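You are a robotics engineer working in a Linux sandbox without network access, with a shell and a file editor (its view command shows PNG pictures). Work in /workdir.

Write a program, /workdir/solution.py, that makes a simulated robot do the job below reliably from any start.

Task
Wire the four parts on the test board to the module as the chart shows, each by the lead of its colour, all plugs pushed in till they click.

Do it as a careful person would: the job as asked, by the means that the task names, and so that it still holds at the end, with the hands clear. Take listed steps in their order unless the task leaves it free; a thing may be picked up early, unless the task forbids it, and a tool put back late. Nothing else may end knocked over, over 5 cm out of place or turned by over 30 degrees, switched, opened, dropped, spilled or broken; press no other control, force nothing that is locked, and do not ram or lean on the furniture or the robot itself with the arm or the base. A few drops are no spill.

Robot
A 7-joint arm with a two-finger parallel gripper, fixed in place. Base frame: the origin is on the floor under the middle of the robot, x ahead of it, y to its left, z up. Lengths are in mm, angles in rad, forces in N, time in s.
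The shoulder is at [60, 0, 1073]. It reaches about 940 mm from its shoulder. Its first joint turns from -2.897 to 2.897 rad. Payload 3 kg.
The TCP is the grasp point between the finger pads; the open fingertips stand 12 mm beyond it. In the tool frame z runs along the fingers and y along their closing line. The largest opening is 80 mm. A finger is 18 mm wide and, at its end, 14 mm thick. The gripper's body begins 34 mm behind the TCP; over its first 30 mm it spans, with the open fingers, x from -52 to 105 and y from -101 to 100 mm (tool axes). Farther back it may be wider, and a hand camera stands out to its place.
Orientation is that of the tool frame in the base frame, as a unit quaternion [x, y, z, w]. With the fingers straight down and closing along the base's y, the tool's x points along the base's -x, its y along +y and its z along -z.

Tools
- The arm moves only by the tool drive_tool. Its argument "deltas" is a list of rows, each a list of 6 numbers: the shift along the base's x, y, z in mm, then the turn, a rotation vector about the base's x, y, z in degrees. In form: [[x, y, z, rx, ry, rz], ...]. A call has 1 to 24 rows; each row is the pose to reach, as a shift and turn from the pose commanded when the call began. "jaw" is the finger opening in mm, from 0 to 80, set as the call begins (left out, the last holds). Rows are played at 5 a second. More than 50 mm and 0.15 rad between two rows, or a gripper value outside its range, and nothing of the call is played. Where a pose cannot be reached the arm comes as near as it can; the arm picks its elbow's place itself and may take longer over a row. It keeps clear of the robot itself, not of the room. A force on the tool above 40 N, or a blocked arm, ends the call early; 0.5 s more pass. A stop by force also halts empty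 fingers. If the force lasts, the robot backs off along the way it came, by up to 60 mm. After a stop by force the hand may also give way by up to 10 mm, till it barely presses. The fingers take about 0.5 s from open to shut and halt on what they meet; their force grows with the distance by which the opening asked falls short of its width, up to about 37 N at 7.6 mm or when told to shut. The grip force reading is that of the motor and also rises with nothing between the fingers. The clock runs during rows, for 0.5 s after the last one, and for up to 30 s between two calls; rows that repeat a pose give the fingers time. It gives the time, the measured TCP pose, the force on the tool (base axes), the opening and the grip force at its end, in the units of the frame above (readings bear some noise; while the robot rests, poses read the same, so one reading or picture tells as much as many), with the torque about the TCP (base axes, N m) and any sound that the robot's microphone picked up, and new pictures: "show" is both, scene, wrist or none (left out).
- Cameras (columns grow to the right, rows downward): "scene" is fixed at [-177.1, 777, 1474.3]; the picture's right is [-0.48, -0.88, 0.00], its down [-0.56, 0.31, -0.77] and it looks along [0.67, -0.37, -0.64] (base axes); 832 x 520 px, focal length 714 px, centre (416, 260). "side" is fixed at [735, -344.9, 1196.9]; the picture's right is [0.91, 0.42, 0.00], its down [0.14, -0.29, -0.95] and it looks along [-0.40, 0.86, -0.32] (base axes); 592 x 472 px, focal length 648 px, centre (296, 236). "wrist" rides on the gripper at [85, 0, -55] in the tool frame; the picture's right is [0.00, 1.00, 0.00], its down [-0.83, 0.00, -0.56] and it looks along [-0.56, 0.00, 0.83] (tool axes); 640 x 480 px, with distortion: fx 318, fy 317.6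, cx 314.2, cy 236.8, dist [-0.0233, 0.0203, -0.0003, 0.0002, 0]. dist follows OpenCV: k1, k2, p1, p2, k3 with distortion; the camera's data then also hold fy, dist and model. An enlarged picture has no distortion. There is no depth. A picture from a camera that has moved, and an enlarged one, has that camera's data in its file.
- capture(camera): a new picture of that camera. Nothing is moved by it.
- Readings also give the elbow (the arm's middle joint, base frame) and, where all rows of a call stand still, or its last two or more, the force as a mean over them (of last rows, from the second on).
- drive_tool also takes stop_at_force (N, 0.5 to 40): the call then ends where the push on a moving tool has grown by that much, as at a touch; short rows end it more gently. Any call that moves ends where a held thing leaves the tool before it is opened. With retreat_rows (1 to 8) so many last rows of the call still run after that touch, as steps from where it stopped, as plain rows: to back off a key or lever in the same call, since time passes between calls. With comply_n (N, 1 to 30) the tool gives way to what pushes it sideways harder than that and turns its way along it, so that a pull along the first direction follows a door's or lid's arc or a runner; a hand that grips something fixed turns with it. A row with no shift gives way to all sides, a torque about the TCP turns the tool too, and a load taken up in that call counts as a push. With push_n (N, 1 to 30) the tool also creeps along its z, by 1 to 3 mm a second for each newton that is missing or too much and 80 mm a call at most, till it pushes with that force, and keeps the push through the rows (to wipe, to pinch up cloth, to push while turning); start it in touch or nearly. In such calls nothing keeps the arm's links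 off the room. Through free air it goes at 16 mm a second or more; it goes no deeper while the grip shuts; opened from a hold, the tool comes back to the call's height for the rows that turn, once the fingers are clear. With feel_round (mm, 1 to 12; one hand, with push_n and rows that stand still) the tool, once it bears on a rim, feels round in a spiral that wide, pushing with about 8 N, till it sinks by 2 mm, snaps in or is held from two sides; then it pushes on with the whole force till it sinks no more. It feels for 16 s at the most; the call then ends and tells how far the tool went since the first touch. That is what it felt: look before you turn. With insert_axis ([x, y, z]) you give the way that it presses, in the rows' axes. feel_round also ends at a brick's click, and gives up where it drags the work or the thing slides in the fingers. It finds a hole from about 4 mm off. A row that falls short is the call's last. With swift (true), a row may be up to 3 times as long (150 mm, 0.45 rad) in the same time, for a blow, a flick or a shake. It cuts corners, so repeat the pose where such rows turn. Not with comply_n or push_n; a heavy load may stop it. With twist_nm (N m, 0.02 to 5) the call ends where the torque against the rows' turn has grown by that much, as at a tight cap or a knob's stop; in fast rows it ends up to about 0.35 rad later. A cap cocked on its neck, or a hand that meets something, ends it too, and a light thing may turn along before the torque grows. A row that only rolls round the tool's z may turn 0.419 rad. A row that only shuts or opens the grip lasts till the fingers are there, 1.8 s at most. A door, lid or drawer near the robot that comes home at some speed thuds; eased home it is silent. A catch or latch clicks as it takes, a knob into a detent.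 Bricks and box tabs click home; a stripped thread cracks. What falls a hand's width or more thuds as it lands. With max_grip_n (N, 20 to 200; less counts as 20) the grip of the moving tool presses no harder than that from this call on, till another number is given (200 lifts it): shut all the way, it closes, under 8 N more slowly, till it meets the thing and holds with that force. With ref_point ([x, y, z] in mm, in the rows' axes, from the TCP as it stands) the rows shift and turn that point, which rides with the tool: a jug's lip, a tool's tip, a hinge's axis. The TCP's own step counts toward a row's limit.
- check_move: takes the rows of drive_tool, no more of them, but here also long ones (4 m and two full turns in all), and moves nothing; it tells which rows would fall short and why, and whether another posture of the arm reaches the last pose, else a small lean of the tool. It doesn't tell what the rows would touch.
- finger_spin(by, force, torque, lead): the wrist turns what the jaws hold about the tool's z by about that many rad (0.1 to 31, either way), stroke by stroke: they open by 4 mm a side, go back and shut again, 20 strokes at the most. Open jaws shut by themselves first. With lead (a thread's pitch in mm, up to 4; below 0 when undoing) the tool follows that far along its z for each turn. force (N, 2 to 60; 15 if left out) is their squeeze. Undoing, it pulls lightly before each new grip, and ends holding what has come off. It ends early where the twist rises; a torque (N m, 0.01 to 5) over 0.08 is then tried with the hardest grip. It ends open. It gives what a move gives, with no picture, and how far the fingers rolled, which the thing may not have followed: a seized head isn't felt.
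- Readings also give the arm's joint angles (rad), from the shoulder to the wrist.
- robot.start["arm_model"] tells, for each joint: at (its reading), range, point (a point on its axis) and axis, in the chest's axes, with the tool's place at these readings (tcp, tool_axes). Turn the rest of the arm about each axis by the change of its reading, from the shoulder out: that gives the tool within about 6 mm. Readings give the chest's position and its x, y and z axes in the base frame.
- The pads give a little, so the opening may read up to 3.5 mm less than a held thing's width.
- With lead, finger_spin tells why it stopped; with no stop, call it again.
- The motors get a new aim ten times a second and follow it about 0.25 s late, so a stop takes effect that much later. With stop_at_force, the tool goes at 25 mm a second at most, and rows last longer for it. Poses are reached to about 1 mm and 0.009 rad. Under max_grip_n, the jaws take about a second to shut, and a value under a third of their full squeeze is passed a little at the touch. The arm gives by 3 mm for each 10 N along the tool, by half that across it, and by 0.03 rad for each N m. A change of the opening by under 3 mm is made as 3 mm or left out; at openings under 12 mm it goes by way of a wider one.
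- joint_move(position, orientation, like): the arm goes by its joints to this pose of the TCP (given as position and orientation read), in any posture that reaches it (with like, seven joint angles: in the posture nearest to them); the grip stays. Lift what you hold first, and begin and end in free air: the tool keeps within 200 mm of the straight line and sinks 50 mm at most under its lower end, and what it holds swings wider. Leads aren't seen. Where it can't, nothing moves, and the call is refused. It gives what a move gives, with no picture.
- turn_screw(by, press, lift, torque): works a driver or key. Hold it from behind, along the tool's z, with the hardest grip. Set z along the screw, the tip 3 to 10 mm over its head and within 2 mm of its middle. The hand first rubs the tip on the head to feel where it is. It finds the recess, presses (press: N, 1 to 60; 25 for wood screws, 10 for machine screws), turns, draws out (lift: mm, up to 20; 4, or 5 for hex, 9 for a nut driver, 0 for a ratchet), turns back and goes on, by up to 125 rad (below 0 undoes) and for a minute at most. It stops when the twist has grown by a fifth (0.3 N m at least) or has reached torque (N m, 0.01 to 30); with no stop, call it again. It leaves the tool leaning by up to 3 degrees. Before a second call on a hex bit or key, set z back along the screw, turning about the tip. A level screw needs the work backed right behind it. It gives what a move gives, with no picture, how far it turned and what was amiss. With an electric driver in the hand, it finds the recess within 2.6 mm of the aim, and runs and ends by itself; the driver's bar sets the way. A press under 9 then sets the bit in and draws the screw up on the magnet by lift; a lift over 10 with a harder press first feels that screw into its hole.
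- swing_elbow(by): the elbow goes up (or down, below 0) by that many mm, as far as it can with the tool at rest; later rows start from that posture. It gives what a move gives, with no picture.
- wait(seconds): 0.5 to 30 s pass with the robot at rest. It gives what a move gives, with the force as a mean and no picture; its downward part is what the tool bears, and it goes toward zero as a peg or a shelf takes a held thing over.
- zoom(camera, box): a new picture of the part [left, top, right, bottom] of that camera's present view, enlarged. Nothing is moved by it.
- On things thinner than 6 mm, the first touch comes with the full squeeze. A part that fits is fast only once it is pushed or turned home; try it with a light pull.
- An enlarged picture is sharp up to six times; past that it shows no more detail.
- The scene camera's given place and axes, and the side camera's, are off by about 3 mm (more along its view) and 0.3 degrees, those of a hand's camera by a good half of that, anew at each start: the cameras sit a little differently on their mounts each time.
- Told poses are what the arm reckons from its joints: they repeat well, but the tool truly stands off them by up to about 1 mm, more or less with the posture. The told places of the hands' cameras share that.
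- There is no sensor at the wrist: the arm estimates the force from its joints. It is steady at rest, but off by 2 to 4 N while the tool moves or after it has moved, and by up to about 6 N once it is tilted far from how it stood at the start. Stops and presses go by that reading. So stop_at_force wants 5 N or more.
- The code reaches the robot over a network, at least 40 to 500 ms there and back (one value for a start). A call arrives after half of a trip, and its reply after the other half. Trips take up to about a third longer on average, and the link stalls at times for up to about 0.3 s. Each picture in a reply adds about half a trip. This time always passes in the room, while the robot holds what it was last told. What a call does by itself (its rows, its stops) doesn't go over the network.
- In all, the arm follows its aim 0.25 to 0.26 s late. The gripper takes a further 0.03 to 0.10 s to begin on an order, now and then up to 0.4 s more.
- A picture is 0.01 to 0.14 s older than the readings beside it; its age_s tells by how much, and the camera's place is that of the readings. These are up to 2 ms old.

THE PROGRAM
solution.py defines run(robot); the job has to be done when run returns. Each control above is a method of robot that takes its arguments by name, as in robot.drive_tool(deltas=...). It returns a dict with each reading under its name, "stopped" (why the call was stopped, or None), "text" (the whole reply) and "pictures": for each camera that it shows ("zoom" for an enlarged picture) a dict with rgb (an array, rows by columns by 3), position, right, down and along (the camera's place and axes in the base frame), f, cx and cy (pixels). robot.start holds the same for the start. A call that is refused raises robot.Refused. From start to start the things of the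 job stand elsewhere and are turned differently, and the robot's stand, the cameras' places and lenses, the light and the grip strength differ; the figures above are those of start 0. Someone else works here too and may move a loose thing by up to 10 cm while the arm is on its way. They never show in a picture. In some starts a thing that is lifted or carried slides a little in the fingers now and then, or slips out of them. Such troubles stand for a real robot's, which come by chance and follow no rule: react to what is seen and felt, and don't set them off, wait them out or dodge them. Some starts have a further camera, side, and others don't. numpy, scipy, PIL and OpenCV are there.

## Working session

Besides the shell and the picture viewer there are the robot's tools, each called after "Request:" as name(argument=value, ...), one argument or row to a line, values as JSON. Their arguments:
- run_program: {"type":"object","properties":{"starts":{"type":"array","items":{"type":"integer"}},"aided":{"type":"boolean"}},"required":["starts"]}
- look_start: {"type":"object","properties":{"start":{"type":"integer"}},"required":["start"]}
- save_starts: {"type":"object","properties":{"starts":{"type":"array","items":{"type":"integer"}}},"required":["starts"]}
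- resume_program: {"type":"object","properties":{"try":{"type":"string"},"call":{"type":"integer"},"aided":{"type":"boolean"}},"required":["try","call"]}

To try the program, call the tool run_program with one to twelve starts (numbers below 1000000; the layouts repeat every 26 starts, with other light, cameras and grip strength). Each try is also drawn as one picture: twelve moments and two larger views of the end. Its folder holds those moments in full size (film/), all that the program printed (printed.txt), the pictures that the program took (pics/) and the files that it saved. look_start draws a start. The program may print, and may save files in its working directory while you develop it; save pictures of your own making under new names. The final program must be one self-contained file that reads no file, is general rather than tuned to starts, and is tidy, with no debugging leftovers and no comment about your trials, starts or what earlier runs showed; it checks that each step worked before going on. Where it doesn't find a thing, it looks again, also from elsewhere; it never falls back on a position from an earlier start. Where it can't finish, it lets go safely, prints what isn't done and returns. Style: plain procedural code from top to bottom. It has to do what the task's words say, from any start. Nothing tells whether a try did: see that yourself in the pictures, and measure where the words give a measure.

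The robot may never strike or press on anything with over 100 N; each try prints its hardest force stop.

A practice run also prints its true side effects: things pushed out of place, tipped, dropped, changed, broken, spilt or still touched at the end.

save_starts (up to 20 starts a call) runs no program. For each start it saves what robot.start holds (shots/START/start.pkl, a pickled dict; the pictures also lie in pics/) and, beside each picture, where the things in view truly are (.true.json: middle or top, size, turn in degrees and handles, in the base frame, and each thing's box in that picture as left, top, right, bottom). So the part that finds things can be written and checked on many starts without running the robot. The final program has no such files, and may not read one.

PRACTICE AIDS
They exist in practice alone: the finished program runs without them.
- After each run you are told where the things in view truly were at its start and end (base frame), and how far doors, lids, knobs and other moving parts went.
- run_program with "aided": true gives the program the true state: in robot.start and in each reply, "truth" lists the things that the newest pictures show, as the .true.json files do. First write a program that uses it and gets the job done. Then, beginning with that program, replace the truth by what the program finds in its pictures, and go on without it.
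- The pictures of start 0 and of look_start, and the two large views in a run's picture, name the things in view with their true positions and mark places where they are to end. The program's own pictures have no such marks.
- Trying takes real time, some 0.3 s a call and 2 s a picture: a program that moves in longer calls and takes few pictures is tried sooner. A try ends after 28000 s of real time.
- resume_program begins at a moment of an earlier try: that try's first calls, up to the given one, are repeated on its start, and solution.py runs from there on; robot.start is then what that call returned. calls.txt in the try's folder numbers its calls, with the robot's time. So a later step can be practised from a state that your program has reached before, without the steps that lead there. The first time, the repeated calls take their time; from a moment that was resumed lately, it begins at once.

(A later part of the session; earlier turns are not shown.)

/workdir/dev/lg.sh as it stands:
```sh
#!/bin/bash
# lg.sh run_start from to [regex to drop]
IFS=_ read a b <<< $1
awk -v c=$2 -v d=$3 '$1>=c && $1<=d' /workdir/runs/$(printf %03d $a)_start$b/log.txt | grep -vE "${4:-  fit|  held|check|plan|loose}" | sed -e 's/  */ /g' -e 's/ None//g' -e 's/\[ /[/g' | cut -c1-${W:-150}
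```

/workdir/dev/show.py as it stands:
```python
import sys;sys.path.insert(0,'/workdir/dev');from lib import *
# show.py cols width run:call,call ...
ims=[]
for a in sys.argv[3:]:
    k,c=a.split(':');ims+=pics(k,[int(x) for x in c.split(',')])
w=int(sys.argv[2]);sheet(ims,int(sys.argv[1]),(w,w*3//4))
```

Request:
run_program(
  starts=[50,51,52,53,54,55,56,57,58,59],
)

```text
start 50: the program ran to its end; ended at 424 s after 272 calls; force stops 0; side effects: none; picture: runs/038_start50/film.png
truly, at the start (base frame, mm): red lead middle [364.0, 540.0, 743.0]; red plug middle [443.0, 460.0, 747.0], turned -156.0 degrees; red plug middle [397.0, 440.0, 747.0], turned -156.0 degrees; blue lead middle [492.0, 133.0, 743.0]; blue plug middle [494.0, 242.0, 747.0], turned 12.0 degrees; blue plug middle [445.0, 231.0, 747.0], turned 12.0 degrees; yellow lead middle [309.0, 419.0, 743.0]; yellow plug middle [395.0, 351.0, 747.0], turned -142.0 degrees; yellow plug middle [355.0, 320.0, 747.0], turned -142.0 degrees; green lead middle [544.0, 317.0, 743.0]; green plug middle [478.0, 404.0, 747.0], turned 50.0 degrees; green plug middle [446.0, 366.0, 747.0], turned 50.0 degrees
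truly, at the end (base frame, mm): red lead middle [423.0, 480.0, 765.0]; red plug middle [397.0, 616.0, 782.0], turned -42.0 degrees; red plug middle [562.0, 451.0, 782.0], turned -47.0 degrees; blue lead middle [483.0, 401.0, 773.0]; blue plug middle [622.0, 392.0, 782.0], turned -45.0 degrees; blue plug middle [468.0, 546.0, 782.0], turned -45.0 degrees; yellow lead middle [546.0, 340.0, 762.0]; yellow plug middle [533.0, 480.0, 782.0], turned -44.0 degrees; yellow plug middle [687.0, 327.0, 782.0], turned -45.0 degrees; green lead middle [621.0, 286.0, 767.0]; green plug middle [757.0, 256.0, 782.0], turned -48.0 degrees; green plug middle [592.0, 422.0, 782.0], turned 135.0 degrees; wiring chart middle [765.0, 637.0, 873.0], turned -53.0 degrees
Trying again: injected drop
Trying again: injected drop
Trying again: injected drop
Trying again: injected drop
Done: all plugs are in their sockets.

start 51: the program ran to its end; ended at 487 s after 308 calls; force stops 0; side effects: none; picture: runs/038_start51/film.png
truly, at the start (base frame, mm): red lead middle [372.0, 631.0, 743.0]; red plug middle [443.0, 543.0, 747.0], turned -172.0 degrees; red plug middle [393.0, 536.0, 747.0], turned -172.0 degrees; blue lead middle [605.0, 197.0, 743.0]; blue plug middle [570.0, 300.0, 747.0], turned 32.0 degrees; blue plug middle [528.0, 274.0, 747.0], turned 31.0 degrees; yellow lead middle [313.0, 539.0, 743.0]; yellow plug middle [388.0, 460.0, 747.0], turned -150.0 degrees; yellow plug middle [345.0, 435.0, 747.0], turned -150.0 degrees; green lead middle [604.0, 377.0, 743.0]; green plug middle [543.0, 468.0, 747.0], turned 47.0 degrees; green plug middle [509.0, 431.0, 747.0], turned 47.0 degrees
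truly, at the end (base frame, mm): red lead middle [425.0, 545.0, 763.0]; red plug middle [397.0, 687.0, 782.0], turned -44.0 degrees; red plug middle [563.0, 522.0, 782.0], turned -45.0 degrees; blue lead middle [482.0, 476.0, 762.0]; blue plug middle [622.0, 463.0, 782.0], turned -46.0 degrees; blue plug middle [468.0, 617.0, 782.0], turned -44.0 degrees; yellow lead middle [545.0, 412.0, 763.0]; yellow plug middle [533.0, 552.0, 782.0], turned -45.0 degrees; yellow plug middle [687.0, 398.0, 782.0], turned -45.0 degrees; green lead middle [645.0, 362.0, 762.0]; green plug middle [758.0, 326.0, 782.0], turned -44.0 degrees; green plug middle [592.0, 492.0, 782.0], turned -44.0 degrees; wiring chart middle [693.0, 760.0, 873.0], turned -38.0 degrees
Trying again: injected drop
Trying again: injected drop
Trying again: injected drop
Trying again: injected drop
Done: all plugs are in their sockets.

start 52: the program ran to its end; ended at 403 s after 275 calls; force stops 0; side effects: none; picture: runs/038_start52/film.png
truly, at the start (base frame, mm): red lead middle [307.0, 546.0, 744.0]; red plug middle [411.0, 511.0, 747.0], turned -122.0 degrees; red plug middle [384.0, 469.0, 747.0], turned -122.0 degrees; blue lead middle [472.0, 282.0, 744.0]; blue plug middle [377.0, 335.0, 747.0], turned 71.0 degrees; blue plug middle [364.0, 288.0, 747.0], turned 74.0 degrees; yellow lead middle [243.0, 509.0, 744.0]; yellow plug middle [317.0, 429.0, 747.0], turned -152.0 degrees; yellow plug middle [274.0, 404.0, 747.0], turned -150.0 degrees; green lead middle [532.0, 302.0, 743.0]; green plug middle [490.0, 402.0, 747.0], turned 35.0 degrees; green plug middle [449.0, 372.0, 747.0], turned 38.0 degrees
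truly, at the end (base frame, mm): red lead middle [313.0, 578.0, 761.0]; red plug middle [291.0, 722.0, 781.0], turned -44.0 degrees; red plug middle [457.0, 557.0, 782.0], turned -45.0 degrees; blue lead middle [428.0, 511.0, 782.0]; blue plug middle [516.0, 498.0, 782.0], turned -45.0 degrees; blue plug middle [362.0, 652.0, 782.0], turned -44.0 degrees; yellow lead middle [437.0, 458.0, 763.0]; yellow plug middle [427.0, 587.0, 782.0], turned -45.0 degrees; yellow plug middle [581.0, 433.0, 782.0], turned -45.0 degrees; green lead middle [509.0, 416.0, 774.0]; green plug middle [652.0, 362.0, 782.0], turned -46.0 degrees; green plug middle [486.0, 528.0, 782.0], turned -45.0 degrees; wiring chart middle [593.0, 806.0, 873.0], turned -37.0 degrees
Trying again: injected drop
Trying again: injected drop
Trying again: injected drop
Done: all plugs are in their sockets.

start 53: the program ran to its end; ended at 497 s after 289 calls; force stops 0; side effects: none; picture: runs/038_start53/film.png
truly, at the start (base frame, mm): red lead middle [246.0, 537.0, 744.0]; red plug middle [355.0, 537.0, 747.0], turned -104.0 degrees; red plug middle [343.0, 489.0, 747.0], turned -103.0 degrees; blue lead middle [447.0, 274.0, 743.0]; blue plug middle [356.0, 335.0, 747.0], turned 69.0 degrees; blue plug middle [338.0, 288.0, 747.0], turned 69.0 degrees; yellow lead middle [228.0, 517.0, 745.0]; yellow plug middle [295.0, 431.0, 747.0], turned -153.0 degrees; yellow plug middle [251.0, 411.0, 747.0], turned -155.0 degrees; green lead middle [574.0, 327.0, 743.0]; green plug middle [484.0, 392.0, 747.0], turned 75.0 degrees; green plug middle [471.0, 344.0, 747.0], turned 75.0 degrees
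truly, at the end (base frame, mm): red lead middle [348.0, 544.0, 762.0]; red plug middle [326.0, 687.0, 782.0], turned -44.0 degrees; red plug middle [492.0, 522.0, 782.0], turned -45.0 degrees; blue lead middle [411.0, 475.0, 765.0]; blue plug middle [551.0, 463.0, 782.0], turned -45.0 degrees; blue plug middle [397.0, 617.0, 782.0], turned -45.0 degrees; yellow lead middle [507.0, 441.0, 766.0]; yellow plug middle [462.0, 552.0, 782.0], turned -45.0 degrees; yellow plug middle [617.0, 397.0, 782.0], turned -45.0 degrees; green lead middle [563.0, 367.0, 772.0]; green plug middle [687.0, 327.0, 782.0], turned 134.0 degrees; green plug middle [522.0, 492.0, 782.0], turned 135.0 degrees; wiring chart middle [737.0, 645.0, 873.0], turned -55.0 degrees
Trying again: injected drop
Trying again: injected drop
Trying again: injected drop
Trying again: injected drop
Trying again: the plug was lost or held back on the way
Done: all plugs are in their sockets.

start 54: the program ran to its end; ended at 492 s after 296 calls; force stops 0; side effects: none; picture: runs/038_start54/film.png
truly, at the start (base frame, mm): red lead middle [387.0, 535.0, 743.0]; red plug middle [483.0, 483.0, 747.0], turned -130.0 degrees; red plug middle [450.0, 445.0, 747.0], turned -132.0 degrees; blue lead middle [481.0, 220.0, 743.0]; blue plug middle [482.0, 329.0, 747.0], turned 13.0 degrees; blue plug middle [433.0, 318.0, 747.0], turned 13.0 degrees; yellow lead middle [299.0, 606.0, 744.0]; yellow plug middle [331.0, 508.0, 747.0], turned -177.0 degrees; yellow plug middle [303.0, 494.0, 747.0], turned -167.0 degrees; green lead middle [623.0, 262.0, 743.0]; green plug middle [598.0, 368.0, 747.0], turned 27.0 degrees; green plug middle [553.0, 346.0, 747.0], turned 27.0 degrees
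truly, at the end (base frame, mm): red lead middle [439.0, 560.0, 768.0]; red plug middle [397.0, 687.0, 782.0], turned 136.0 degrees; red plug middle [563.0, 522.0, 782.0], turned 135.0 degrees; blue lead middle [479.0, 476.0, 768.0]; blue plug middle [622.0, 462.0, 782.0], turned -45.0 degrees; blue plug middle [468.0, 617.0, 782.0], turned -45.0 degrees; yellow lead middle [572.0, 421.0, 769.0]; yellow plug middle [533.0, 552.0, 782.0], turned -45.0 degrees; yellow plug middle [687.0, 397.0, 782.0], turned -45.0 degrees; green lead middle [613.0, 349.0, 761.0]; green plug middle [757.0, 327.0, 782.0], turned -47.0 degrees; green plug middle [592.0, 492.0, 782.0], turned -45.0 degrees; wiring chart middle [779.0, 651.0, 873.0], turned -43.0 degrees
Trying again: injected drop
Trying again: the hand does not reach that far
Trying again: injected drop
Trying again: injected drop
Trying again: injected drop
Done: all plugs are in their sockets.

start 55: the program ran to its end; ended at 472 s after 276 calls; force stops 0; side effects: none; picture: runs/038_start55/film.png
truly, at the start (base frame, mm): red lead middle [386.0, 554.0, 743.0]; red plug middle [488.0, 515.0, 747.0], turned -124.0 degrees; red plug middle [460.0, 473.0, 747.0], turned -124.0 degrees; blue lead middle [586.0, 168.0, 743.0]; blue plug middle [539.0, 267.0, 747.0], turned 39.0 degrees; blue plug middle [500.0, 235.0, 747.0], turned 39.0 degrees; yellow lead middle [337.0, 426.0, 743.0]; yellow plug middle [431.0, 371.0, 747.0], turned -134.0 degrees; yellow plug middle [396.0, 335.0, 747.0], turned -134.0 degrees; green lead middle [653.0, 292.0, 743.0]; green plug middle [599.0, 387.0, 747.0], turned 43.0 degrees; green plug middle [562.0, 353.0, 747.0], turned 43.0 degrees
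truly, at the end (base frame, mm): red lead middle [454.0, 509.0, 761.0]; red plug middle [433.0, 652.0, 782.0], turned -45.0 degrees; red plug middle [598.0, 486.0, 782.0], turned -45.0 degrees; blue lead middle [516.0, 441.0, 762.0]; blue plug middle [657.0, 427.0, 782.0], turned -46.0 degrees; blue plug middle [504.0, 581.0, 782.0], turned -44.0 degrees; yellow lead middle [581.0, 375.0, 763.0]; yellow plug middle [569.0, 516.0, 782.0], turned -44.0 degrees; yellow plug middle [723.0, 362.0, 782.0], turned -46.0 degrees; green lead middle [653.0, 310.0, 763.0]; green plug middle [793.0, 291.0, 782.0], turned -46.0 degrees; green plug middle [628.0, 457.0, 782.0], turned -44.0 degrees; wiring chart middle [764.0, 718.0, 873.0], turned -42.0 degrees
Trying again: injected drop
Trying again: injected drop
Trying again: injected drop
Trying again: injected drop
Done: all plugs are in their sockets.

start 56: the program ran to its end; ended at 608 s after 413 calls; force stops 0; side effects: none; picture: runs/038_start56/film.png
truly, at the start (base frame, mm): red lead middle [347.0, 544.0, 744.0]; red plug middle [433.0, 477.0, 747.0], turned -141.0 degrees; red plug middle [394.0, 445.0, 747.0], turned -142.0 degrees; blue lead middle [569.0, 180.0, 743.0]; blue plug middle [492.0, 257.0, 747.0], turned 58.0 degrees; blue plug middle [466.0, 215.0, 747.0], turned 58.0 degrees; yellow lead middle [363.0, 461.0, 743.0]; yellow plug middle [445.0, 389.0, 747.0], turned -147.0 degrees; yellow plug middle [404.0, 360.0, 747.0], turned -145.0 degrees; green lead middle [603.0, 280.0, 743.0]; green plug middle [534.0, 364.0, 747.0], turned 53.0 degrees; green plug middle [504.0, 324.0, 747.0], turned 53.0 degrees
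truly, at the end (base frame, mm): red lead middle [419.0, 530.0, 768.0]; red plug middle [362.0, 652.0, 782.0], turned -44.0 degrees; red plug middle [528.0, 486.0, 782.0], turned -45.0 degrees; blue lead middle [446.0, 441.0, 762.0]; blue plug middle [587.0, 427.0, 782.0], turned -45.0 degrees; blue plug middle [433.0, 581.0, 782.0], turned -45.0 degrees; yellow lead middle [509.0, 379.0, 760.0]; yellow plug middle [496.0, 516.0, 781.0], turned -50.0 degrees; yellow plug middle [652.0, 362.0, 782.0], turned -45.0 degrees; green lead middle [605.0, 320.0, 766.0]; green plug middle [723.0, 291.0, 782.0], turned -45.0 degrees; green plug middle [557.0, 457.0, 782.0], turned -44.0 degrees; wiring chart middle [714.0, 711.0, 873.0], turned -44.0 degrees
Trying again: injected drop
Trying again: injected drop
Trying again: injected drop
Trying again: the fingers did not close on the plug's sides
Trying again: injected drop
Trying again: the fingers did not close on the plug's sides
Trying again: there is no way to get at the red plug
Trying again: the fingers did not close on the plug's sides
Trying again: there is no way to get at the red plug
Trying again: the red plug is not where it was seen
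Done: all plugs are in their sockets.

start 57: the program ran to its end; ended at 358 s after 230 calls; force stops 0; side effects: none; picture: runs/038_start57/film.png
truly, at the start (base frame, mm): red lead middle [355.0, 525.0, 743.0]; red plug middle [448.0, 469.0, 747.0], turned -135.0 degrees; red plug middle [413.0, 433.0, 747.0], turned -135.0 degrees; blue lead middle [458.0, 197.0, 743.0]; blue plug middle [417.0, 297.0, 747.0], turned 35.0 degrees; blue plug middle [376.0, 269.0, 747.0], turned 35.0 degrees; yellow lead middle [236.0, 464.0, 743.0]; yellow plug middle [335.0, 417.0, 747.0], turned -129.0 degrees; yellow plug middle [303.0, 378.0, 747.0], turned -129.0 degrees; green lead middle [563.0, 314.0, 743.0]; green plug middle [515.0, 412.0, 747.0], turned 40.0 degrees; green plug middle [476.0, 380.0, 747.0], turned 40.0 degrees
truly, at the end (base frame, mm): red lead middle [353.0, 565.0, 764.0]; red plug middle [327.0, 687.0, 782.0], turned -44.0 degrees; red plug middle [492.0, 522.0, 782.0], turned 135.0 degrees; blue lead middle [412.0, 473.0, 769.0]; blue plug middle [551.0, 463.0, 782.0], turned -45.0 degrees; blue plug middle [397.0, 617.0, 782.0], turned -45.0 degrees; yellow lead middle [474.0, 411.0, 767.0]; yellow plug middle [462.0, 552.0, 782.0], turned -45.0 degrees; yellow plug middle [617.0, 397.0, 782.0], turned -45.0 degrees; green lead middle [555.0, 348.0, 767.0]; green plug middle [687.0, 327.0, 782.0], turned -45.0 degrees; green plug middle [522.0, 492.0, 782.0], turned 135.0 degrees; wiring chart middle [694.0, 714.0, 873.0], turned -48.0 degrees
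Trying again: injected drop
Trying again: injected drop
Trying again: the yellow plug is not where it was seen
Done: all plugs are in their sockets.

start 58: the program ran to its end; ended at 783 s after 481 calls; force stops 0; side effects: none; picture: runs/038_start58/film.png
truly, at the start (base frame, mm): red lead middle [340.0, 558.0, 743.0]; red plug middle [431.0, 498.0, 747.0], turned -137.0 degrees; red plug middle [395.0, 464.0, 747.0], turned -137.0 degrees; blue lead middle [586.0, 167.0, 743.0]; blue plug middle [504.0, 239.0, 747.0], turned 62.0 degrees; blue plug middle [481.0, 195.0, 747.0], turned 62.0 degrees; yellow lead middle [338.0, 420.0, 743.0]; yellow plug middle [407.0, 336.0, 747.0], turned -154.0 degrees; yellow plug middle [363.0, 314.0, 747.0], turned -154.0 degrees; green lead middle [610.0, 282.0, 743.0]; green plug middle [550.0, 372.0, 747.0], turned 47.0 degrees; green plug middle [516.0, 336.0, 747.0], turned 47.0 degrees
truly, at the end (base frame, mm): red lead middle [382.0, 509.0, 763.0]; red plug middle [362.0, 652.0, 782.0], turned -44.0 degrees; red plug middle [528.0, 486.0, 782.0], turned -45.0 degrees; blue lead middle [456.0, 435.0, 762.0]; blue plug middle [587.0, 426.0, 782.0], turned -43.0 degrees; blue plug middle [433.0, 581.0, 782.0], turned -44.0 degrees; yellow lead middle [511.0, 375.0, 762.0]; yellow plug middle [498.0, 516.0, 782.0], turned -45.0 degrees; yellow plug middle [652.0, 362.0, 782.0], turned -46.0 degrees; green lead middle [606.0, 349.0, 766.0]; green plug middle [723.0, 291.0, 782.0], turned -45.0 degrees; green plug middle [557.0, 457.0, 782.0], turned -45.0 degrees; wiring chart middle [737.0, 597.0, 873.0], turned -45.0 degrees
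Trying again: injected drop
Trying again: injected drop
Trying again: injected drop
Trying again: the fingers did not get down to the plug
Trying again: the green plug is not where it was seen
Trying again: the fingers did not get down to the plug
Trying again: the fingers did not get down to the plug
Trying again: the fingers did not get down to the plug
Trying again: the fingers did not get down to the plug
Trying again: the fingers did not get down to the plug
Trying again: injected drop
Done: all plugs are in their sockets.

start 59: the program ran to its end; ended at 520 s after 355 calls; force stops 0; side effects: none; picture: runs/038_start59/film.png
truly, at the start (base frame, mm): red lead middle [322.0, 600.0, 743.0]; red plug middle [416.0, 544.0, 747.0], turned -134.0 degrees; red plug middle [382.0, 508.0, 747.0], turned -134.0 degrees; blue lead middle [434.0, 256.0, 743.0]; blue plug middle [437.0, 364.0, 747.0], turned 11.0 degrees; blue plug middle [388.0, 355.0, 747.0], turned 11.0 degrees; yellow lead middle [267.0, 506.0, 743.0]; yellow plug middle [351.0, 437.0, 747.0], turned -143.0 degrees; yellow plug middle [311.0, 407.0, 747.0], turned -143.0 degrees; green lead middle [573.0, 388.0, 743.0]; green plug middle [514.0, 480.0, 747.0], turned 46.0 degrees; green plug middle [479.0, 444.0, 747.0], turned 46.0 degrees
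truly, at the end (base frame, mm): red lead middle [350.0, 610.0, 764.0]; red plug middle [327.0, 756.0, 782.0], turned -38.0 degrees; red plug middle [492.0, 593.0, 782.0], turned -45.0 degrees; blue lead middle [410.0, 547.0, 762.0]; blue plug middle [551.0, 534.0, 782.0], turned -45.0 degrees; blue plug middle [397.0, 687.0, 782.0], turned -45.0 degrees; yellow lead middle [490.0, 496.0, 769.0]; yellow plug middle [616.0, 468.0, 782.0], turned -45.0 degrees; yellow plug middle [462.0, 622.0, 782.0], turned -45.0 degrees; green lead middle [554.0, 419.0, 765.0]; green plug middle [686.0, 398.0, 782.0], turned -49.0 degrees; green plug middle [521.0, 563.0, 781.0], turned 135.0 degrees; wiring chart middle [743.0, 738.0, 873.0], turned -51.0 degrees
Trying again: injected drop
Trying again: the plug was lost or held back on the way
Trying again: injected drop
Trying again: injected drop
Trying again: the yellow plug is not where it was seen
Done: all plugs are in their sockets.
```

```bash
cd /workdir; python3 dev/summ.py 35 | sed -e 's/T\[[0-9]*:injected drop\]//g' -e 's/  */ /g' -e 's/\. /,/g'
```

```text
(no output)
```

```bash
cd /workdir && python3 dev/summ.py 38 | sed -e 's/T\[[0-9]*:injected drop\]//g' -e 's/  */ /g' -e 's/\. /,/g' -e 's/drop at //g' -e 's/the fingers did not //g'
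```

```text
50: | 20 r [-52,255,67,-0.] | 34 r(-11,182,20,-9,1,4) [-53,256,67,0.] | 48 r(-12,188,17,-13,-1,2) [-53,255,68,0.] | 62 r(-23,174,19,-19,0,7) | 82 r [-48,22,59,0.] | 97 r(-15,33,19,-54,0,2) NUDGE | 108 r(-19,74,17,-42,-4,1) NUDGE | 119 r(-41,47,18,-58,-3,7) | 140 g | 160 g(-160,41,8,112,1,-89) ROLL | 181 y | 201 y | 221 b | 241 b S-255(-0.1,-3.3,0.84) S255(0.1,3.0,0.85)
51: | 22 g a | 55 g | 75 r P | 97 r P | 118 b | 138 b [-127,26,75,55.] P | 153 b | 173 y a LAY P | 191 y(-137,52,9,-58,11,0) [-87,59,75,-30.] | 206 y c114 [-65,64,75,-8.] | 220 y(-66,69,11,-28,12,15) a | 250 y [-157,11,74,-76.] P | 265 y a
52: | 20 r | 46 r | 66 g | 86 g(-157,-104,7,96,0,-89) ROLL [-42,-20,52,0.] | 101 g NUDGE | 114 g a LAY P | 132 g [-68,-74,75,1.] | 146 g(-46,-67,18,36,-6,-5) | 167 y [-170,42,75,-92.] P | 182 y | 202 y | 222 b P | 243 b
53: | 20 r [-71,221,75,-17.] | 34 r(-28,229,19,-4,0,0) | 54 r [-55,21,75,-0.] | 68 r(-17,31,19,-50,0,0) | 89 g [ -96,-114,74,95.] | 103 g [ -57,-236,74,13.] | 119 g(-71,-111,9,51,-1,35) T[124:the plug was lost or held back on the] | 131 g(-75,-115,10,44,0,38) | 152 g | 174 y P | 197 y P | 219 b P | 240 b a LAY P | 258 b
54: | 20 g [ -61,-237,75,10.] ELBOW33 T[34:the hand does not reach that far] | 41 g(-15,-219,19,24,0,0) | 62 g | 82 r [-48,255,60,0.] ELBOW94 | 98 r(-37,220,20,34,-15,63) ROLL a LAY | 116 r | 136 r(-86,225,8,82,1,-89) ROLL [-68,244,75,28.] | 151 r(-67,188,10,74,0,-49) [-62,238,75,20.] | 165 r(-55,192,10,67,0,-45) | 185 y P | 207 y | 228 b a LAY P | 245 b | 265 b
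55: | 20 r [-62,207,76,-28.] | 35 r(-18,155,18,-53,0,1) [-39,183,86,-43.] ELBOW47 | 51 r(-15,150,16,-51,8,0) NUDGE | 62 r(-12,119,18,-55,0,0) NUDGE | 73 r [-66,38,75,-15.] | 87 r | 107 r(-21,141,18,25,0,0) | 128 g | 149 g [-114,-46,75,61.] | 163 g(-74,-45,9,108,6,89) ROLL | 184 b | 204 b P | 225 y | 245 y
56: | 20 r | 41 r [-86,46,75,-34.] | 56 r P | 77 g [ -75,-178,74,42.] | 92 g(-56,-110,7,57,-2,-13) | 113 g [-44,-21,50,0.] P | 128 g(-34,-31,20,43,-6,-70) T[139:close on the plug] | 146 g(-30,-30,21,45,11,0) | 167 y [-51,63,67,-0.] | 181 y(-58,23,12,-53,16,-20) a a a a | 234 y | 254 b P | 275 b S21(2.5,0.2,0.06) S21(-1.6,8.8,0.04) S21(2.6,-10.5,0.21) S21(0.7,1.1,0.05) S21(0.5,8.3,0.05) S21(1.6,-14.2,0.32) S21(0.7,1.9,0.11) S21(1.2,7.7,0.05) S21(0.5,-13.2,0.28) S63(-0.5,-2.7,0.41) S63(0.5,8.8,0.10) S63(-0.5,-2.8,0.41) S63(-0.2,-2.8,0.54) P | 318 r(-15,25,40,-15,-4,0) T[325:close on the plug] | 332 r(-15,25,40,-17,-2,0) T[333:there is no way to get at the red plu] | 340 r(-15,25,39,-14,-6,0) T[347:close on the plug] P | 355 r(-15,25,40,-14,-3,0) T[356:there is no way to get at the red plu] T[363:the red plug is not where it was seen] | 378 r(-15,25,40,-14,-6,-1) c293 S63(-1.6,-4.6,0.63)
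57: | 20 g | 40 g P | 61 r | 82 r [-131,27,75,-76.] | 96 r | 116 y [-56,63,75,-0.] T[130:the yellow plug is not where it was s] | 137 y | 157 y(-65,80,14,55,34,-2) c141 | 178 b P | 199 b
58: | 20 r P | 41 r [-75,44,75,-26.] P | 57 r | 78 g P | 100 g | 120 b [-43,-63,50,-0.] P | 135 b(-48,-35,24,43,16,10) c140 | 157 b P | 179 y P | 200 y [ -56,-156,74,0.] P | 215 y(-28,-136,19,-37,0,0) T[219:get down to the p] | 226 y(-27,-136,17,-37,0,3) S-21(3.0,0.0,0.04) S-21(2.9,8.0,0.04) S-21(3.1,-8.0,0.04) S-21(0.7,-0.1,0.03) S-21(0.5,8.0,0.02) S-21(1.2,-8.0,0.04) S-21(1.1,0.0,0.04) S-21(1.6,8.3,0.06) S-21(0.9,-8.0,0.02) T[270:the green plug is not where it was se] | 285 g(-20,-93,25,-56,23,11) T[291:get down to the p] P | 307 g(-19,-93,24,-57,24,11) T[314:get down to the p] | 329 g(-20,-93,25,-57,23,11) T[334:get down to the p] P | 350 g(-19,-93,24,-57,24,12) NUDGE | 373 g(-21,-91,25,-57,25,11) T[379:get down to the p] P | 395 g(-20,-91,24,-57,25,11) T[402:get down to the p] | 417 g(-21,-92,24,-57,24,12) [-58,-21,75,-0.] P | 434 g(-39,-33,20,-24,-9,-69) LAY | 449 g(-149,-125,9,-7,0,-14)
59: | 20 g | 40 g [-126,-70,75,75.] | 54 g | 74 r | 94 r | 114 b T[120:the plug was lost or held back on the] | 127 b [-47,-63,58,0.] | 141 b a LAY | 158 b | 178 b P | 199 y [-55,63,75,-0.] | 213 y(-62,47,11,126,-17,0) LAY P T[238:the yellow plug is not where it was s] | 253 y | 281 y c162 S-255(0.1,-4.1,0.84) S21(0.5,-0.3,0.02) S21(2.8,7.2,0.07) S21(2.5,-7.2,0.06) S21(0.6,0.0,0.04) S21(0.3,8.8,0.04) S21(1.1,-8.0,0.07) S21(0.6,-0.2,0.04) S21(1.1,7.6,0.07) S21(0.3,-8.2,0.04) ELBOW315 S255(-0.7,7.2,0.84) | 323 r(-169,-61,10,-108,15,-88) ROLL S-255(0.2,-4.2,0.84) S255(-1.0,6.2,0.84)
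```

```bash
cd /workdir && W=170 dev/lg.sh 38_58 108 156; python3 dev/show.py 3 420 38_58:130,134,135,141,152,157
```

```text
108 182.9 play 2 {} -> [-30.3 -20.6 50.1 0. -9.3 0.4] F [0.1 0.8 0.3] gap 15.10 
109 185.1 play 7 {} -> [-24.2 -21.2 50. 0. -9. 0.2] F [-5.4 0.7 0.6] gap 15.10 
109 185.1 pushed: short 6.49 push 5.44 off [0.1 -0.5 0.2 0.2 0.1] clicked False
110 186.7 play 4 {} -> [-21.7 -21.2 49.9 0. -9. 0.2] F [-11.2 0.3 3.7] gap 15.10 
110 186.7 pushed: short 3.95 push 11.24 off [0.1 -0.6 0.2 0.2 0.1] clicked False
111 188.3 play 4 {} -> [-17.3 -21.2 50. -0.1 -9.1 0.3] F [-10. 0.5 3. ] gap 15.10 snap 
111 188.3 pushed: short -0.44 push 10.04 off [0.1 -0.5 0. 0.1 0.3] clicked True
112 189.5 play 2 {} -> [-17.2 -21.1 50. -0.1 -9.1 0.3] F [-0.9 0.5 0.8] gap 15.10 
113 190.9 play 3 {'jaw': 25.0} -> [-17.2 -21.1 50. -0.1 -9.1 0.3] F [-0.2 0.8 0.8] gap 25.20 
114 192.3 play 3 {} -> [-23.6 -21.2 89.6 -0.1 -9.1 0.2] F [0.8 0.2 0.4] gap 25.20 
115 194.7 play 8 {'jaw': 80.0} -> [-119.9 -0. 300.8 0. 19.9 0.1] F [-0.7 1. -0.3] gap 79.70 
117 199.5 play 16 {'jaw': 60.0} -> [-270.1 -100.6 106.3 105. -0. -0.1] F [0.4 1.5 -1.1] gap 59.50 
119 201.6 play 4 {'jaw': 60.0} -> [-201.8 -142.1 67.4 104.9 -0. -0.1] F [-0.9 1.1 0. ] gap 59.50 
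120 201.6 plug blue [-204.1 -137.8 5.7 106.9 -0.3 1.5] for -63.00
121 201.6 grip [-202.6 -142.1 14.5 106.6 -10.3 1.5] 21.50 [3. 0. -9.5 0. 10. 0. ] 1 crowd 0
122 204.5 play 3 {'jaw': 21.5} -> [-200.3 -146.4 42.5 106.7 -10.5 1.5] F [-0.5 0.4 0.5] gap 21.60 
123 207.1 play 9 {'stop_at_force': 9} -> [-202.9 -141.9 14.4 106.7 -10.4 1.4] F [-0.1 -0.1 0.9] gap 21.60 
124 208.7 play 3 {'jaw': 0.0} -> [-202.9 -141.8 14.5 106.7 -9.9 1.4] F [-0.5 -0.2 1.2] gap 15.10 
125 210.4 play 5 {} -> [-200.2 -146.9 75.1 106.6 -0.1 0.1] F [0.1 1.1 -0.7] gap 15.10 
126 215.1 play 19 {} -> [-43.5 -62.7 50.4 -0. -10.1 -0.1] F [0.2 1.2 -1. ] gap 15.10 
126 215.1 EV drop at [-43. -63. 50. -0.]
127 216.6 play 3 {'jaw': 24.0} -> [-43.4 -63.1 50.5 -0. -9.7 0.4] F [1. 1.3 -0.4] gap 24.20 
127 216.6 TROUBLE injected drop
128 218.2 play 4 {} -> [-43.6 -63.4 104.7 -0. -9.7 0.4] F [-0.2 0.6 -1.7] gap 24.20 
129 220.4 play 7 {'jaw': 80.0} -> [-120.2 0.3 300.7 -0.1 20.1 -0.2] F [-0.4 0.5 0. ] gap 79.20 
130 222.6 POSTURE [1. 0.3 -0.2 1.7 0.1 1.5 -0.1] -> [0.363, 0.332, 0.469, 1.7, -0.133, 1.501, 0.084] [-120.3 -0.4 300.5 -0. 20.2 -0.3]
132 225.8 play 8 {'jaw': 60.0} -> [28.6 -33.5 256.8 45. -0.1 0.2] F [1.1 2.3 -1.4] gap 60.20 
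134 228.3 play 6 {'jaw': 60.0} -> [-52.2 -35.4 97.3 45. -0.2 0.1] F [-0.4 0.3 -0.8] gap 60.20 
135 228.3 plug blue [-48.4 -35.5 24.9 43.5 16.9 10. ] for -63.00
137 228.3 grip [-51.4 -35.1 33.4 41.7 7.1 -17.3] 22.31 [3. 0. -8.5 0. 10. 0. ] 1 crowd 140
138 238.5 play 4 {'jaw': 22.31} -> [-54.4 -26.5 60.5 41.8 7.2 -17.2] F [0.5 1.2 -0.3] gap 22.30 
139 241.1 play 9 {'stop_at_force': 9} -> [-51.3 -34.9 33.1 41.8 7.2 -17.2] F [0. 0.7 -1.8] gap 22.30 
140 242.7 play 3 {'jaw': 0.0} -> [-51.5 -34.5 34.1 41.8 7.1 -17.2] F [-1.5 0.8 0.5] gap 15.40 
141 244.7 play 6 {} -> [-55.7 -23.5 74.5 41.9 0. 0.2] F [-4.1 2.7 -5. ] gap 14.90 
142 247.3 play 9 {} -> [-43.9 -62.7 49.4 -0. -10.2 0. ] F [-0.4 0.3 -1.1] gap 14.90 pop 
143 247.3 aim [2.8 0.4 -14.1 0.3 0.4 5. ] socket [0. -0.3 -0.1]
144 249.5 play 3 {} -> [-28.3 -62. 56. -0.5 -0.5 -4.8] F [0.3 1. 0.7] gap 14.90 
145 251.7 play 7 {} -> [-22.7 -61.9 56.1 -0.6 -0.3 -4.8] F [-7.2 -0.1 2.7] gap 14.90 
145 251.7 pushed: short 6.74 push 7.50 off [0.5 0.1 -0.3 0.2 0.2] clicked False
146 253.3 play 4 {} -> [-20.6 -62.2 56.5 -0.7 0.1 -5.3] F [-13.7 0.8 3.8] gap 14.90 
146 253.3 pushed: short 4.69 push 14.00 off [0.1 0.5 -0.4 0.5 -0.3] clicked False
147 254.9 play 4 {} -> [-16.2 -62. 56.4 -0.7 0.1 -5.3] F [-12.9 0.1 3.5] gap 14.90 snap 
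147 254.9 pushed: short 0.24 push 13.15 off [0.4 0.4 -0.4 0.5 -0.3] clicked True
148 256.1 play 2 {} -> [-16.2 -62. 56.5 -0.7 0.1 -5.3] F [-0.8 -0.1 -0.2] gap 14.90 
149 257.7 play 3 {'jaw': 25.0} -> [-16.3 -61.4 57.3 -0.7 0.1 -5.3] F [-0.8 2.8 1.7] gap 24.70 
150 259.3 play 4 {} -> [-16.2 -57.6 96.6 -0.7 0.1 -5.3] F [-1.1 1.2 -0.3] gap 24.70 
151 261.5 play 7 {'jaw': 80.0} -> [-120.1 0.1 299.9 -0.1 20. 0.2] F [0.4 1.5 0.1] gap 79.90 
153 267.3 play 21 {'jaw': 60.0} -> [-317.1 -165.8 123.4 151. 1.9 -0.3] F [-0.4 0.6 -0.6] gap 60.00 
154 268.7 play 3 {'jaw': 60.0} -> [-335.7 -181.3 106.5 165. -0.1 -0.1] F [-0.1 1. 0.4] gap 60.00 
156 270.8 play 4 {'jaw': 60.0} -> [-264.9 -142.7 66.8 164.9 -0.1 -0.1] F [0.2 1.5 0.1] gap 60.00 
```

View /workdir/view/m.png

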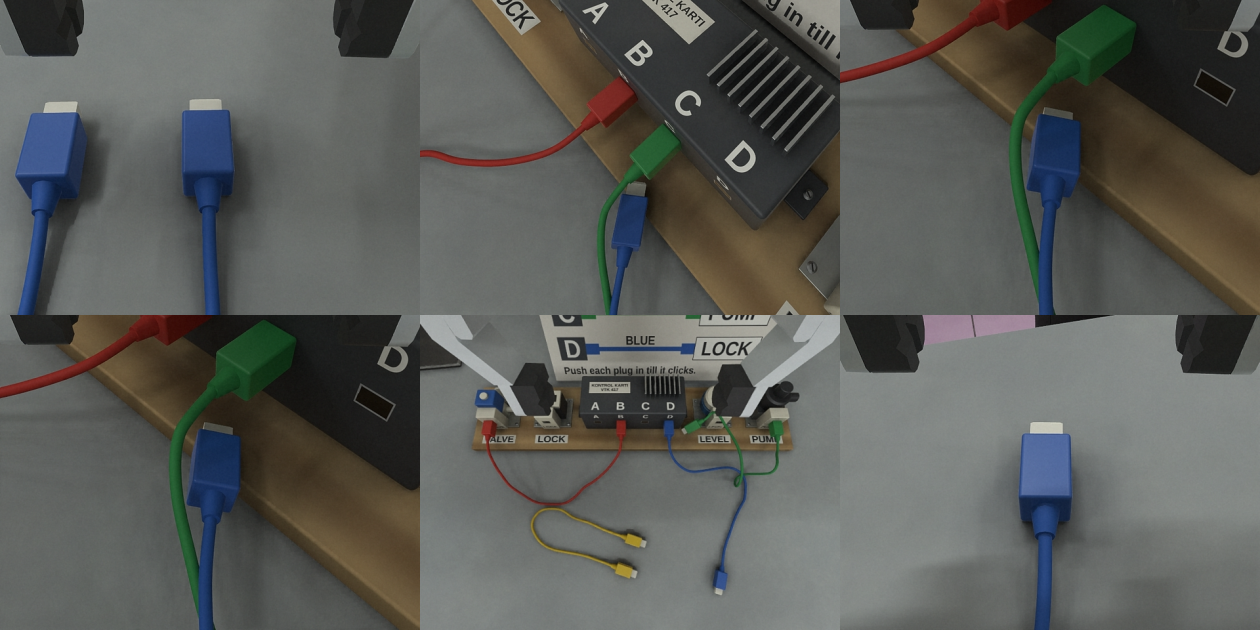

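```bash
cd /workdir && grep -h "pop" runs/*/log.txt | wc -l; grep -l " pop" runs/*/log.txt; grep -oh "None [a-z].*$" runs/03[348]*/log.txt | sort | uniq -c; W=150 dev/lg.sh 38_56 181 232 | grep -v "pushed"; python3 dev/show.py 3 420 38_56:177,181,229,249,270,313,318,374,378
```

```text
9
runs/011_start2/log.txt
runs/021_start22/log.txt
runs/021_start8/log.txt
runs/038_start56/log.txt
runs/038_start58/log.txt
runs/038_start59/log.txt
      3 None pop 
    275 None snap 
181 278.6 plug yellow [-58.2 23.6 12.6 -53.9 16.5 -20.4] for 63.00
182 278.6 grip [-62.7 26.5 25.6 -43.6 -11.8 7. ] 22.31 [2.6 0. -14. 0. 30. 0. ] 1 crowd 4
183 282.8 play 4 {'jaw': 22.31} -> [-69.3 27.9 52.7 -43.7 -11.5 6.9] F [-0.7 -0.8 -1.9] gap 22.60 
184 285.0 play 8 {'stop_at_force': 9} -> [-62.2 26.9 25.6 -43.6 -11.5 6.8] F [-1.6 -0.1 -1.9] gap 22.60 
185 286.5 play 3 {'jaw': 0.0} -> [-64.1 26.2 25.1 -43.9 -11.6 7. ] F [-5.4 -0.3 -0.8] gap 15.20 
186 288.1 play 5 {} -> [-70. 27.8 75.3 -43.6 -0.2 -0. ] F [-1.8 0.8 -3.5] gap 15.20 
187 291.0 play 11 {} -> [-48.3 63.2 53.2 0. -30. 0.1] F [-3.4 -0.3 -1.1] gap 15.20 
188 291.0 aim [2.4 -0.3 -16.3 0.4 22. -3.7] socket
189 292.5 play 3 {} -> [-34. 62. 57.1 -2.1 -21.9 4.1] F [-5. -2.5 -1.6] gap 15.20 
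190 294.6 play 7 {} -> [-29. 63.1 56.5 -1.9 -21.5 4.1] F [-14.2 1.8 -1.6] gap 15.20 
191 296.1 play 4 {} -> [-26.5 63.3 56.7 -1.8 -21.4 4. ] F [-17.7 0.4 -0.4] gap 15.20 
192 297.5 play 4 {} -> [-23.9 63.3 56.6 -1.8 -21.2 4.1] F [-23.4 -1.3 1.7] gap 15.20 
193 298.9 play 4 {} -> [-23.4 63.1 56.8 -1.6 -20.8 3.9] F [-32.3 -1.1 2.7] gap 15.20 
194 300.0 play 2 {} -> [-23.2 62.9 57. -1.6 -20.7 3.8] F [-35.1 -0.8 3.4] gap 15.20 
195 301.0 play 2 {} -> [-23.4 62.8 57.1 -1.5 -20.5 3.9] F [-5.3 -0.2 -4.1] gap 15.20 
196 302.7 play 5 {} -> [-35.2 62.9 57.7 -1.6 -20.8 3.9] F [-1.4 0.3 -2.6] gap 15.20 
197 303.7 play 2 {} -> [-47.4 62.6 55.9 -1.6 -21.8 4.2] F [-2.2 0.5 -2.6] gap 15.20 
198 303.7 aim [2.3 -0.3 -16.3 0.5 22.1 -3.9] socket
199 305.0 play 2 {} -> [-33.9 62.2 56.2 -2.2 -21.9 4.4] F [-8.2 -0.1 -2.1] gap 15.20 
200 307.1 play 7 {} -> [-28.4 62.6 56.2 -2.1 -21.6 4.3] F [-13.6 1.9 -0.6] gap 15.20 
201 308.5 play 4 {} -> [-26.3 63. 56.4 -2.1 -21.5 4.3] F [-18.4 -0.4 0.8] gap 15.20 
202 309.9 play 4 {} -> [-24.4 62.9 56.4 -2. -21.3 4.2] F [-23.1 -0.8 2.9] gap 15.20 
203 311.4 play 4 {} -> [-23.7 62.9 56.5 -1.9 -20.8 4.1] F [-34.7 -0.8 6. ] gap 15.20 
204 312.4 play 2 {} -> [-23.4 63. 56.6 -1.8 -20.7 4.1] F [-37.8 -1.3 6.9] gap 15.20 
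205 313.4 play 2 {} -> [-23.9 63.1 56.8 -1.9 -20.6 4.1] F [-5.2 1.9 -2.5] gap 15.20 
206 315.1 play 5 {} -> [-35.5 63. 57. -1.9 -20.7 4.1] F [-2.8 0.1 -3.1] gap 15.20 
207 316.1 play 2 {} -> [-47.2 62.4 55.7 -2. -21.7 4.4] F [-2.2 -0.1 -3.5] gap 15.20 
208 316.1 aim [2.3 -0.3 -16.2 0.4 21.4 -3.6] socket
209 317.4 play 2 {} -> [-33.8 62.1 57.4 -1.7 -21.3 3.7] F [-5.2 1.6 -3.3] gap 15.20 
210 319.5 play 7 {} -> [-31.3 61.6 57.2 -1.7 -20.8 3.4] F [-19.8 -2.7 2. ] gap 15.20 
211 320.5 play 2 {} -> [-32.7 61.3 57.2 -1.7 -20.7 3.4] F [-7.6 1.6 -0.1] gap 15.20 
212 322.1 play 5 {} -> [-44.2 61.7 57.4 -1.8 -20.8 3.4] F [-1.3 0. -1. ] gap 15.20 
213 323.2 play 2 {} -> [-47.4 62.1 55.8 -1.8 -21.3 3.6] F [-2.8 1. -1.5] gap 15.20 
214 323.2 aim [2.2 -0.3 -16.2 0.4 21.4 -3.5] socket
215 324.6 play 2 {} -> [-34.2 63.1 55.5 -1.9 -21.2 3.6] F [-4.9 0.7 -3.2] gap 15.20 
216 326.6 play 7 {} -> [-30.1 63.3 53.5 -1.8 -20.5 3.6] F [-15.6 3.4 -4. ] gap 15.20 
217 328.1 play 4 {} -> [-29.9 63.2 53.7 -1.8 -20.2 3.7] F [-28.8 2.2 -0.9] gap 15.20 
218 329.1 play 2 {} -> [-30.6 63.1 54. -1.9 -20.1 3.8] F [-6.3 1.1 -3. ] gap 15.20 
219 330.7 play 5 {} -> [-42.8 63.2 53.3 -1.8 -20.2 3.7] F [-3.3 0.7 -3.8] gap 15.20 
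220 331.8 play 2 {} -> [-47. 62.6 56.2 -1.8 -21.2 4.1] F [-2.8 1.1 -1.7] gap 15.20 
221 331.8 aim [2.2 -0.3 -16.2 0.5 21.4 -3.6] socket
222 333.1 play 2 {} -> [-33.7 63.4 55.9 -1.9 -21.4 4.1] F [-3.7 0.6 -2.3] gap 15.20 
223 335.2 play 7 {} -> [-28. 63.1 56.2 -1.9 -21.2 4.1] F [-9.6 0.9 -1. ] gap 15.20 
224 336.6 play 4 {} -> [-25.4 63.3 56.7 -1.9 -21. 4. ] F [-16.3 -0.3 -0.3] gap 15.20 
225 338.1 play 4 {} -> [-21.5 63.4 56.5 -1.9 -21. 4. ] F [-16. -0.4 -0.9] gap 15.20 snap 
226 339.1 play 2 {} -> [-21.5 63.4 56.5 -2. -21. 4. ] F [-3.4 -0.1 -3. ] gap 15.20 
227 340.5 play 3 {'jaw': 25.0} -> [-21.6 63.5 56.7 -2. -21. 4. ] F [-2.3 -0.2 -1.8] gap 25.20 
228 342.0 play 4 {} -> [-35.7 61.2 93.8 -2. -21. 4. ] F [-2.8 0.1 -3.5] gap 25.20 
229 344.2 play 8 {'jaw': 80.0} -> [-119.9 -0.6 301. 0.1 19.8 0.1] F [-1.8 1.6 -1. ] gap 79.90 
231 348.3 play 15 {'jaw': 60.0} -> [-143.9 -45.4 106.5 -97.5 -0. 0.3] F [-1.5 1.6 -1.5] gap 59.90 
```

View /workdir/view/m.png

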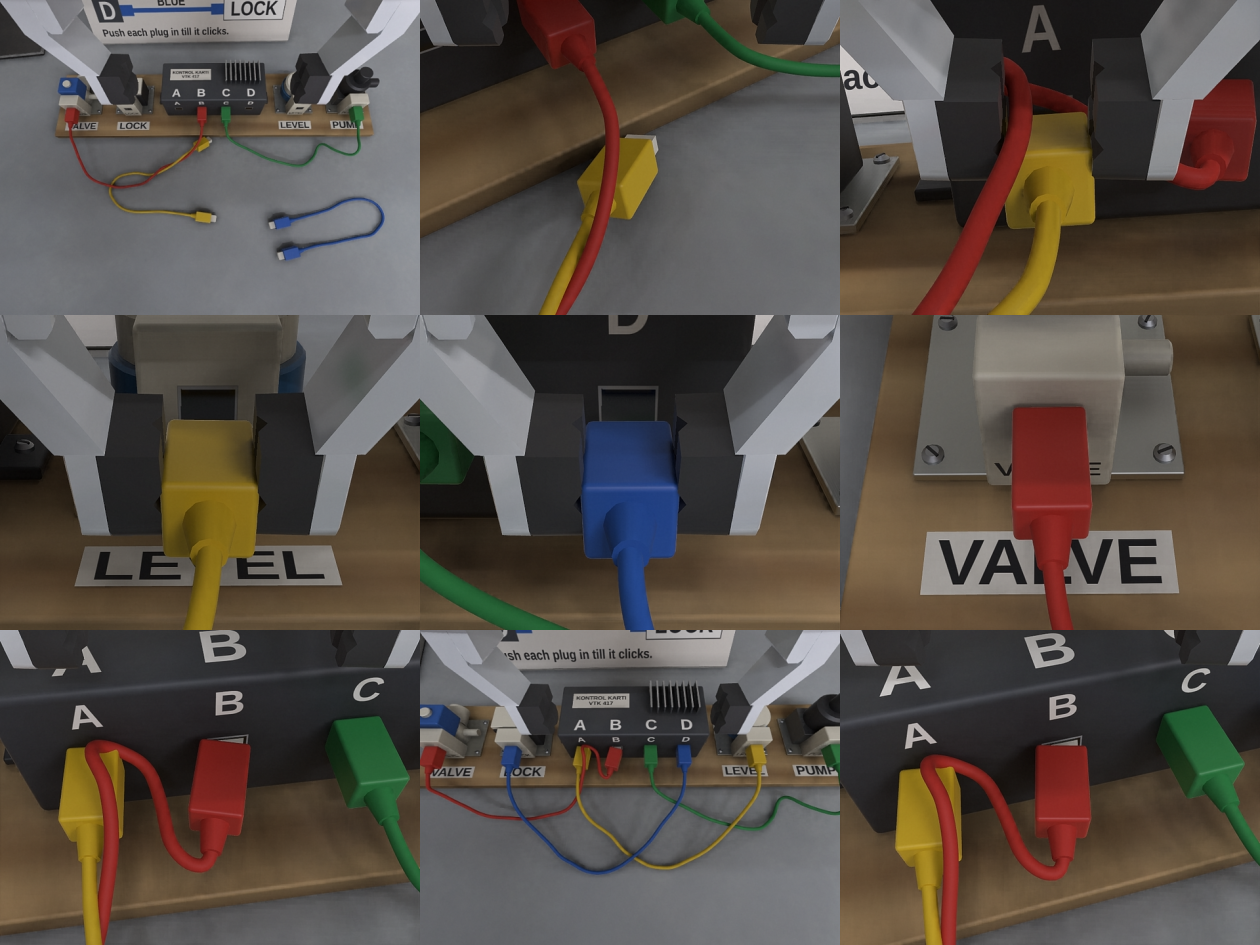

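```bash
cd /workdir && W=170 dev/lg.sh 38_58 285 420 | grep -E "grip|stop_at|EV|plug " | cut -c1-150; grep -n pop runs/038_start5[69]/log.txt | cut -c1-200; python3 dev/show.py 3 420 38_58:280,283,285 38_59:209,277,281
```

```text
285 469.9 plug green [-20.6 -93.1 25. -56.9 23.8 11.3] for -21.00
286 469.9 grip [-23.3 -95.5 35.4 -60.8 4.1 18.4] 21.74 [0. 0. -11. 0. 20. 0.] 1 crowd 0
288 476.9 play 8 {'stop_at_force': 9} -> [-26.4 -98.9 47.5 -60.8 3.8 18.3] F [-1.1 -1.7 1.5] gap 21.80 stopped in row 6: the force on the tool changed
307 504.8 plug green [-19.9 -93.3 24.2 -57.2 24.1 11.7] for -21.00
309 504.8 grip [-22.9 -96.7 34.6 -63. -5.4 20.7] 21.80 [-2.6 0. -11. 0. 30. 0. ] 1 crowd 0
311 512.7 play 8 {'stop_at_force': 9} -> [-26.4 -98.4 43.6 -63.1 -5.4 20.6] F [-0.3 0.3 0.2] gap 21.40 stopped in row 7: the force on the tool changed
329 538.2 plug green [-20.8 -93. 25. -57. 23.9 11.1] for -21.00
330 538.2 grip [-23.2 -95.3 37. -60.8 4.2 15.2] 21.65 [0. 0. -12.5 0. 20. 0. ] 1 crowd 0
332 544.9 play 9 {'stop_at_force': 9} -> [-25.2 -98.2 74.7 -60.2 3.6 17.3] F [-2.8 -0.3 2.8] gap 21.60 stopped in row 3: the force on the tool changed
350 571.6 plug green [-19.8 -93.1 24.6 -57.1 24.1 12. ] for -21.00
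353 571.6 EV nudge 440.36 [-45.6 -102.4 30.9 2.9 -18. -0. ] [-15.7 -100.9 30.9 2.9 -18. -0. ]
355 582.3 play 8 {'stop_at_force': 9} -> [-45.5 -102.7 30.8 2.9 -18.2 -0.1] F [0.4 0.1 -1.4] gap 0.00 
356 584.2 play 9 {'stop_at_force': 9} -> [-33.4 -102.5 30.6 3. -18.1 -0.1] F [-2.2 0.4 0.3] gap 0.00 stopped in row 6: the force on the tool changed b
373 608.2 plug green [-21.4 -91.6 25.2 -57.9 25.1 11.5] for -21.00
375 608.2 grip [-25.9 -95.4 37.9 -61.8 5.4 24.4] 21.92 [0. 0. -14. 0. 20. 0.] 1 crowd 0
377 616.6 play 8 {'stop_at_force': 9} -> [-27.6 -96.5 42.3 -61.7 5.6 24.6] F [-2.9 0.9 2.5] gap 21.60 stopped in row 8: the force on the tool changed 
395 643.7 plug green [-20.6 -91.6 24.5 -57.9 25.3 11.8] for -21.00
397 643.7 grip [-25. -95.8 36.4 -63.8 -4.1 24.7] 21.92 [-2.6 0. -13. 0. 30. 0. ] 1 crowd 0
399 652.7 play 9 {'stop_at_force': 9} -> [-27.6 -96.2 40.7 -63.7 -4.2 24.9] F [-1.7 0.7 0.4] gap 21.80 stopped in row 8: the force on the tool changed
417 679.2 plug green [-21.3 -92. 24.7 -57.8 24.9 12.4] for -21.00
419 679.2 grip [-27.4 -93.9 37.2 -63.9 -4.4 27.2] 21.98 [0. 0. -14. 0. 30. 0.] 1 crowd 0
runs/038_start56/log.txt:850:386 576.4    play 2 {} -> [-34.6  26.4  47.  -14.1 -16.2  -1.9] F [-2.9  0.5 -2.3] gap 15.50 None pop 
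runs/038_start59/log.txt:401:220 331.1    play 9 {} -> [-180.1  -12.3   37.4  110.    -0.1    0.1] F [-0.8  0.6  0.8] gap 15.50 None pop 
```

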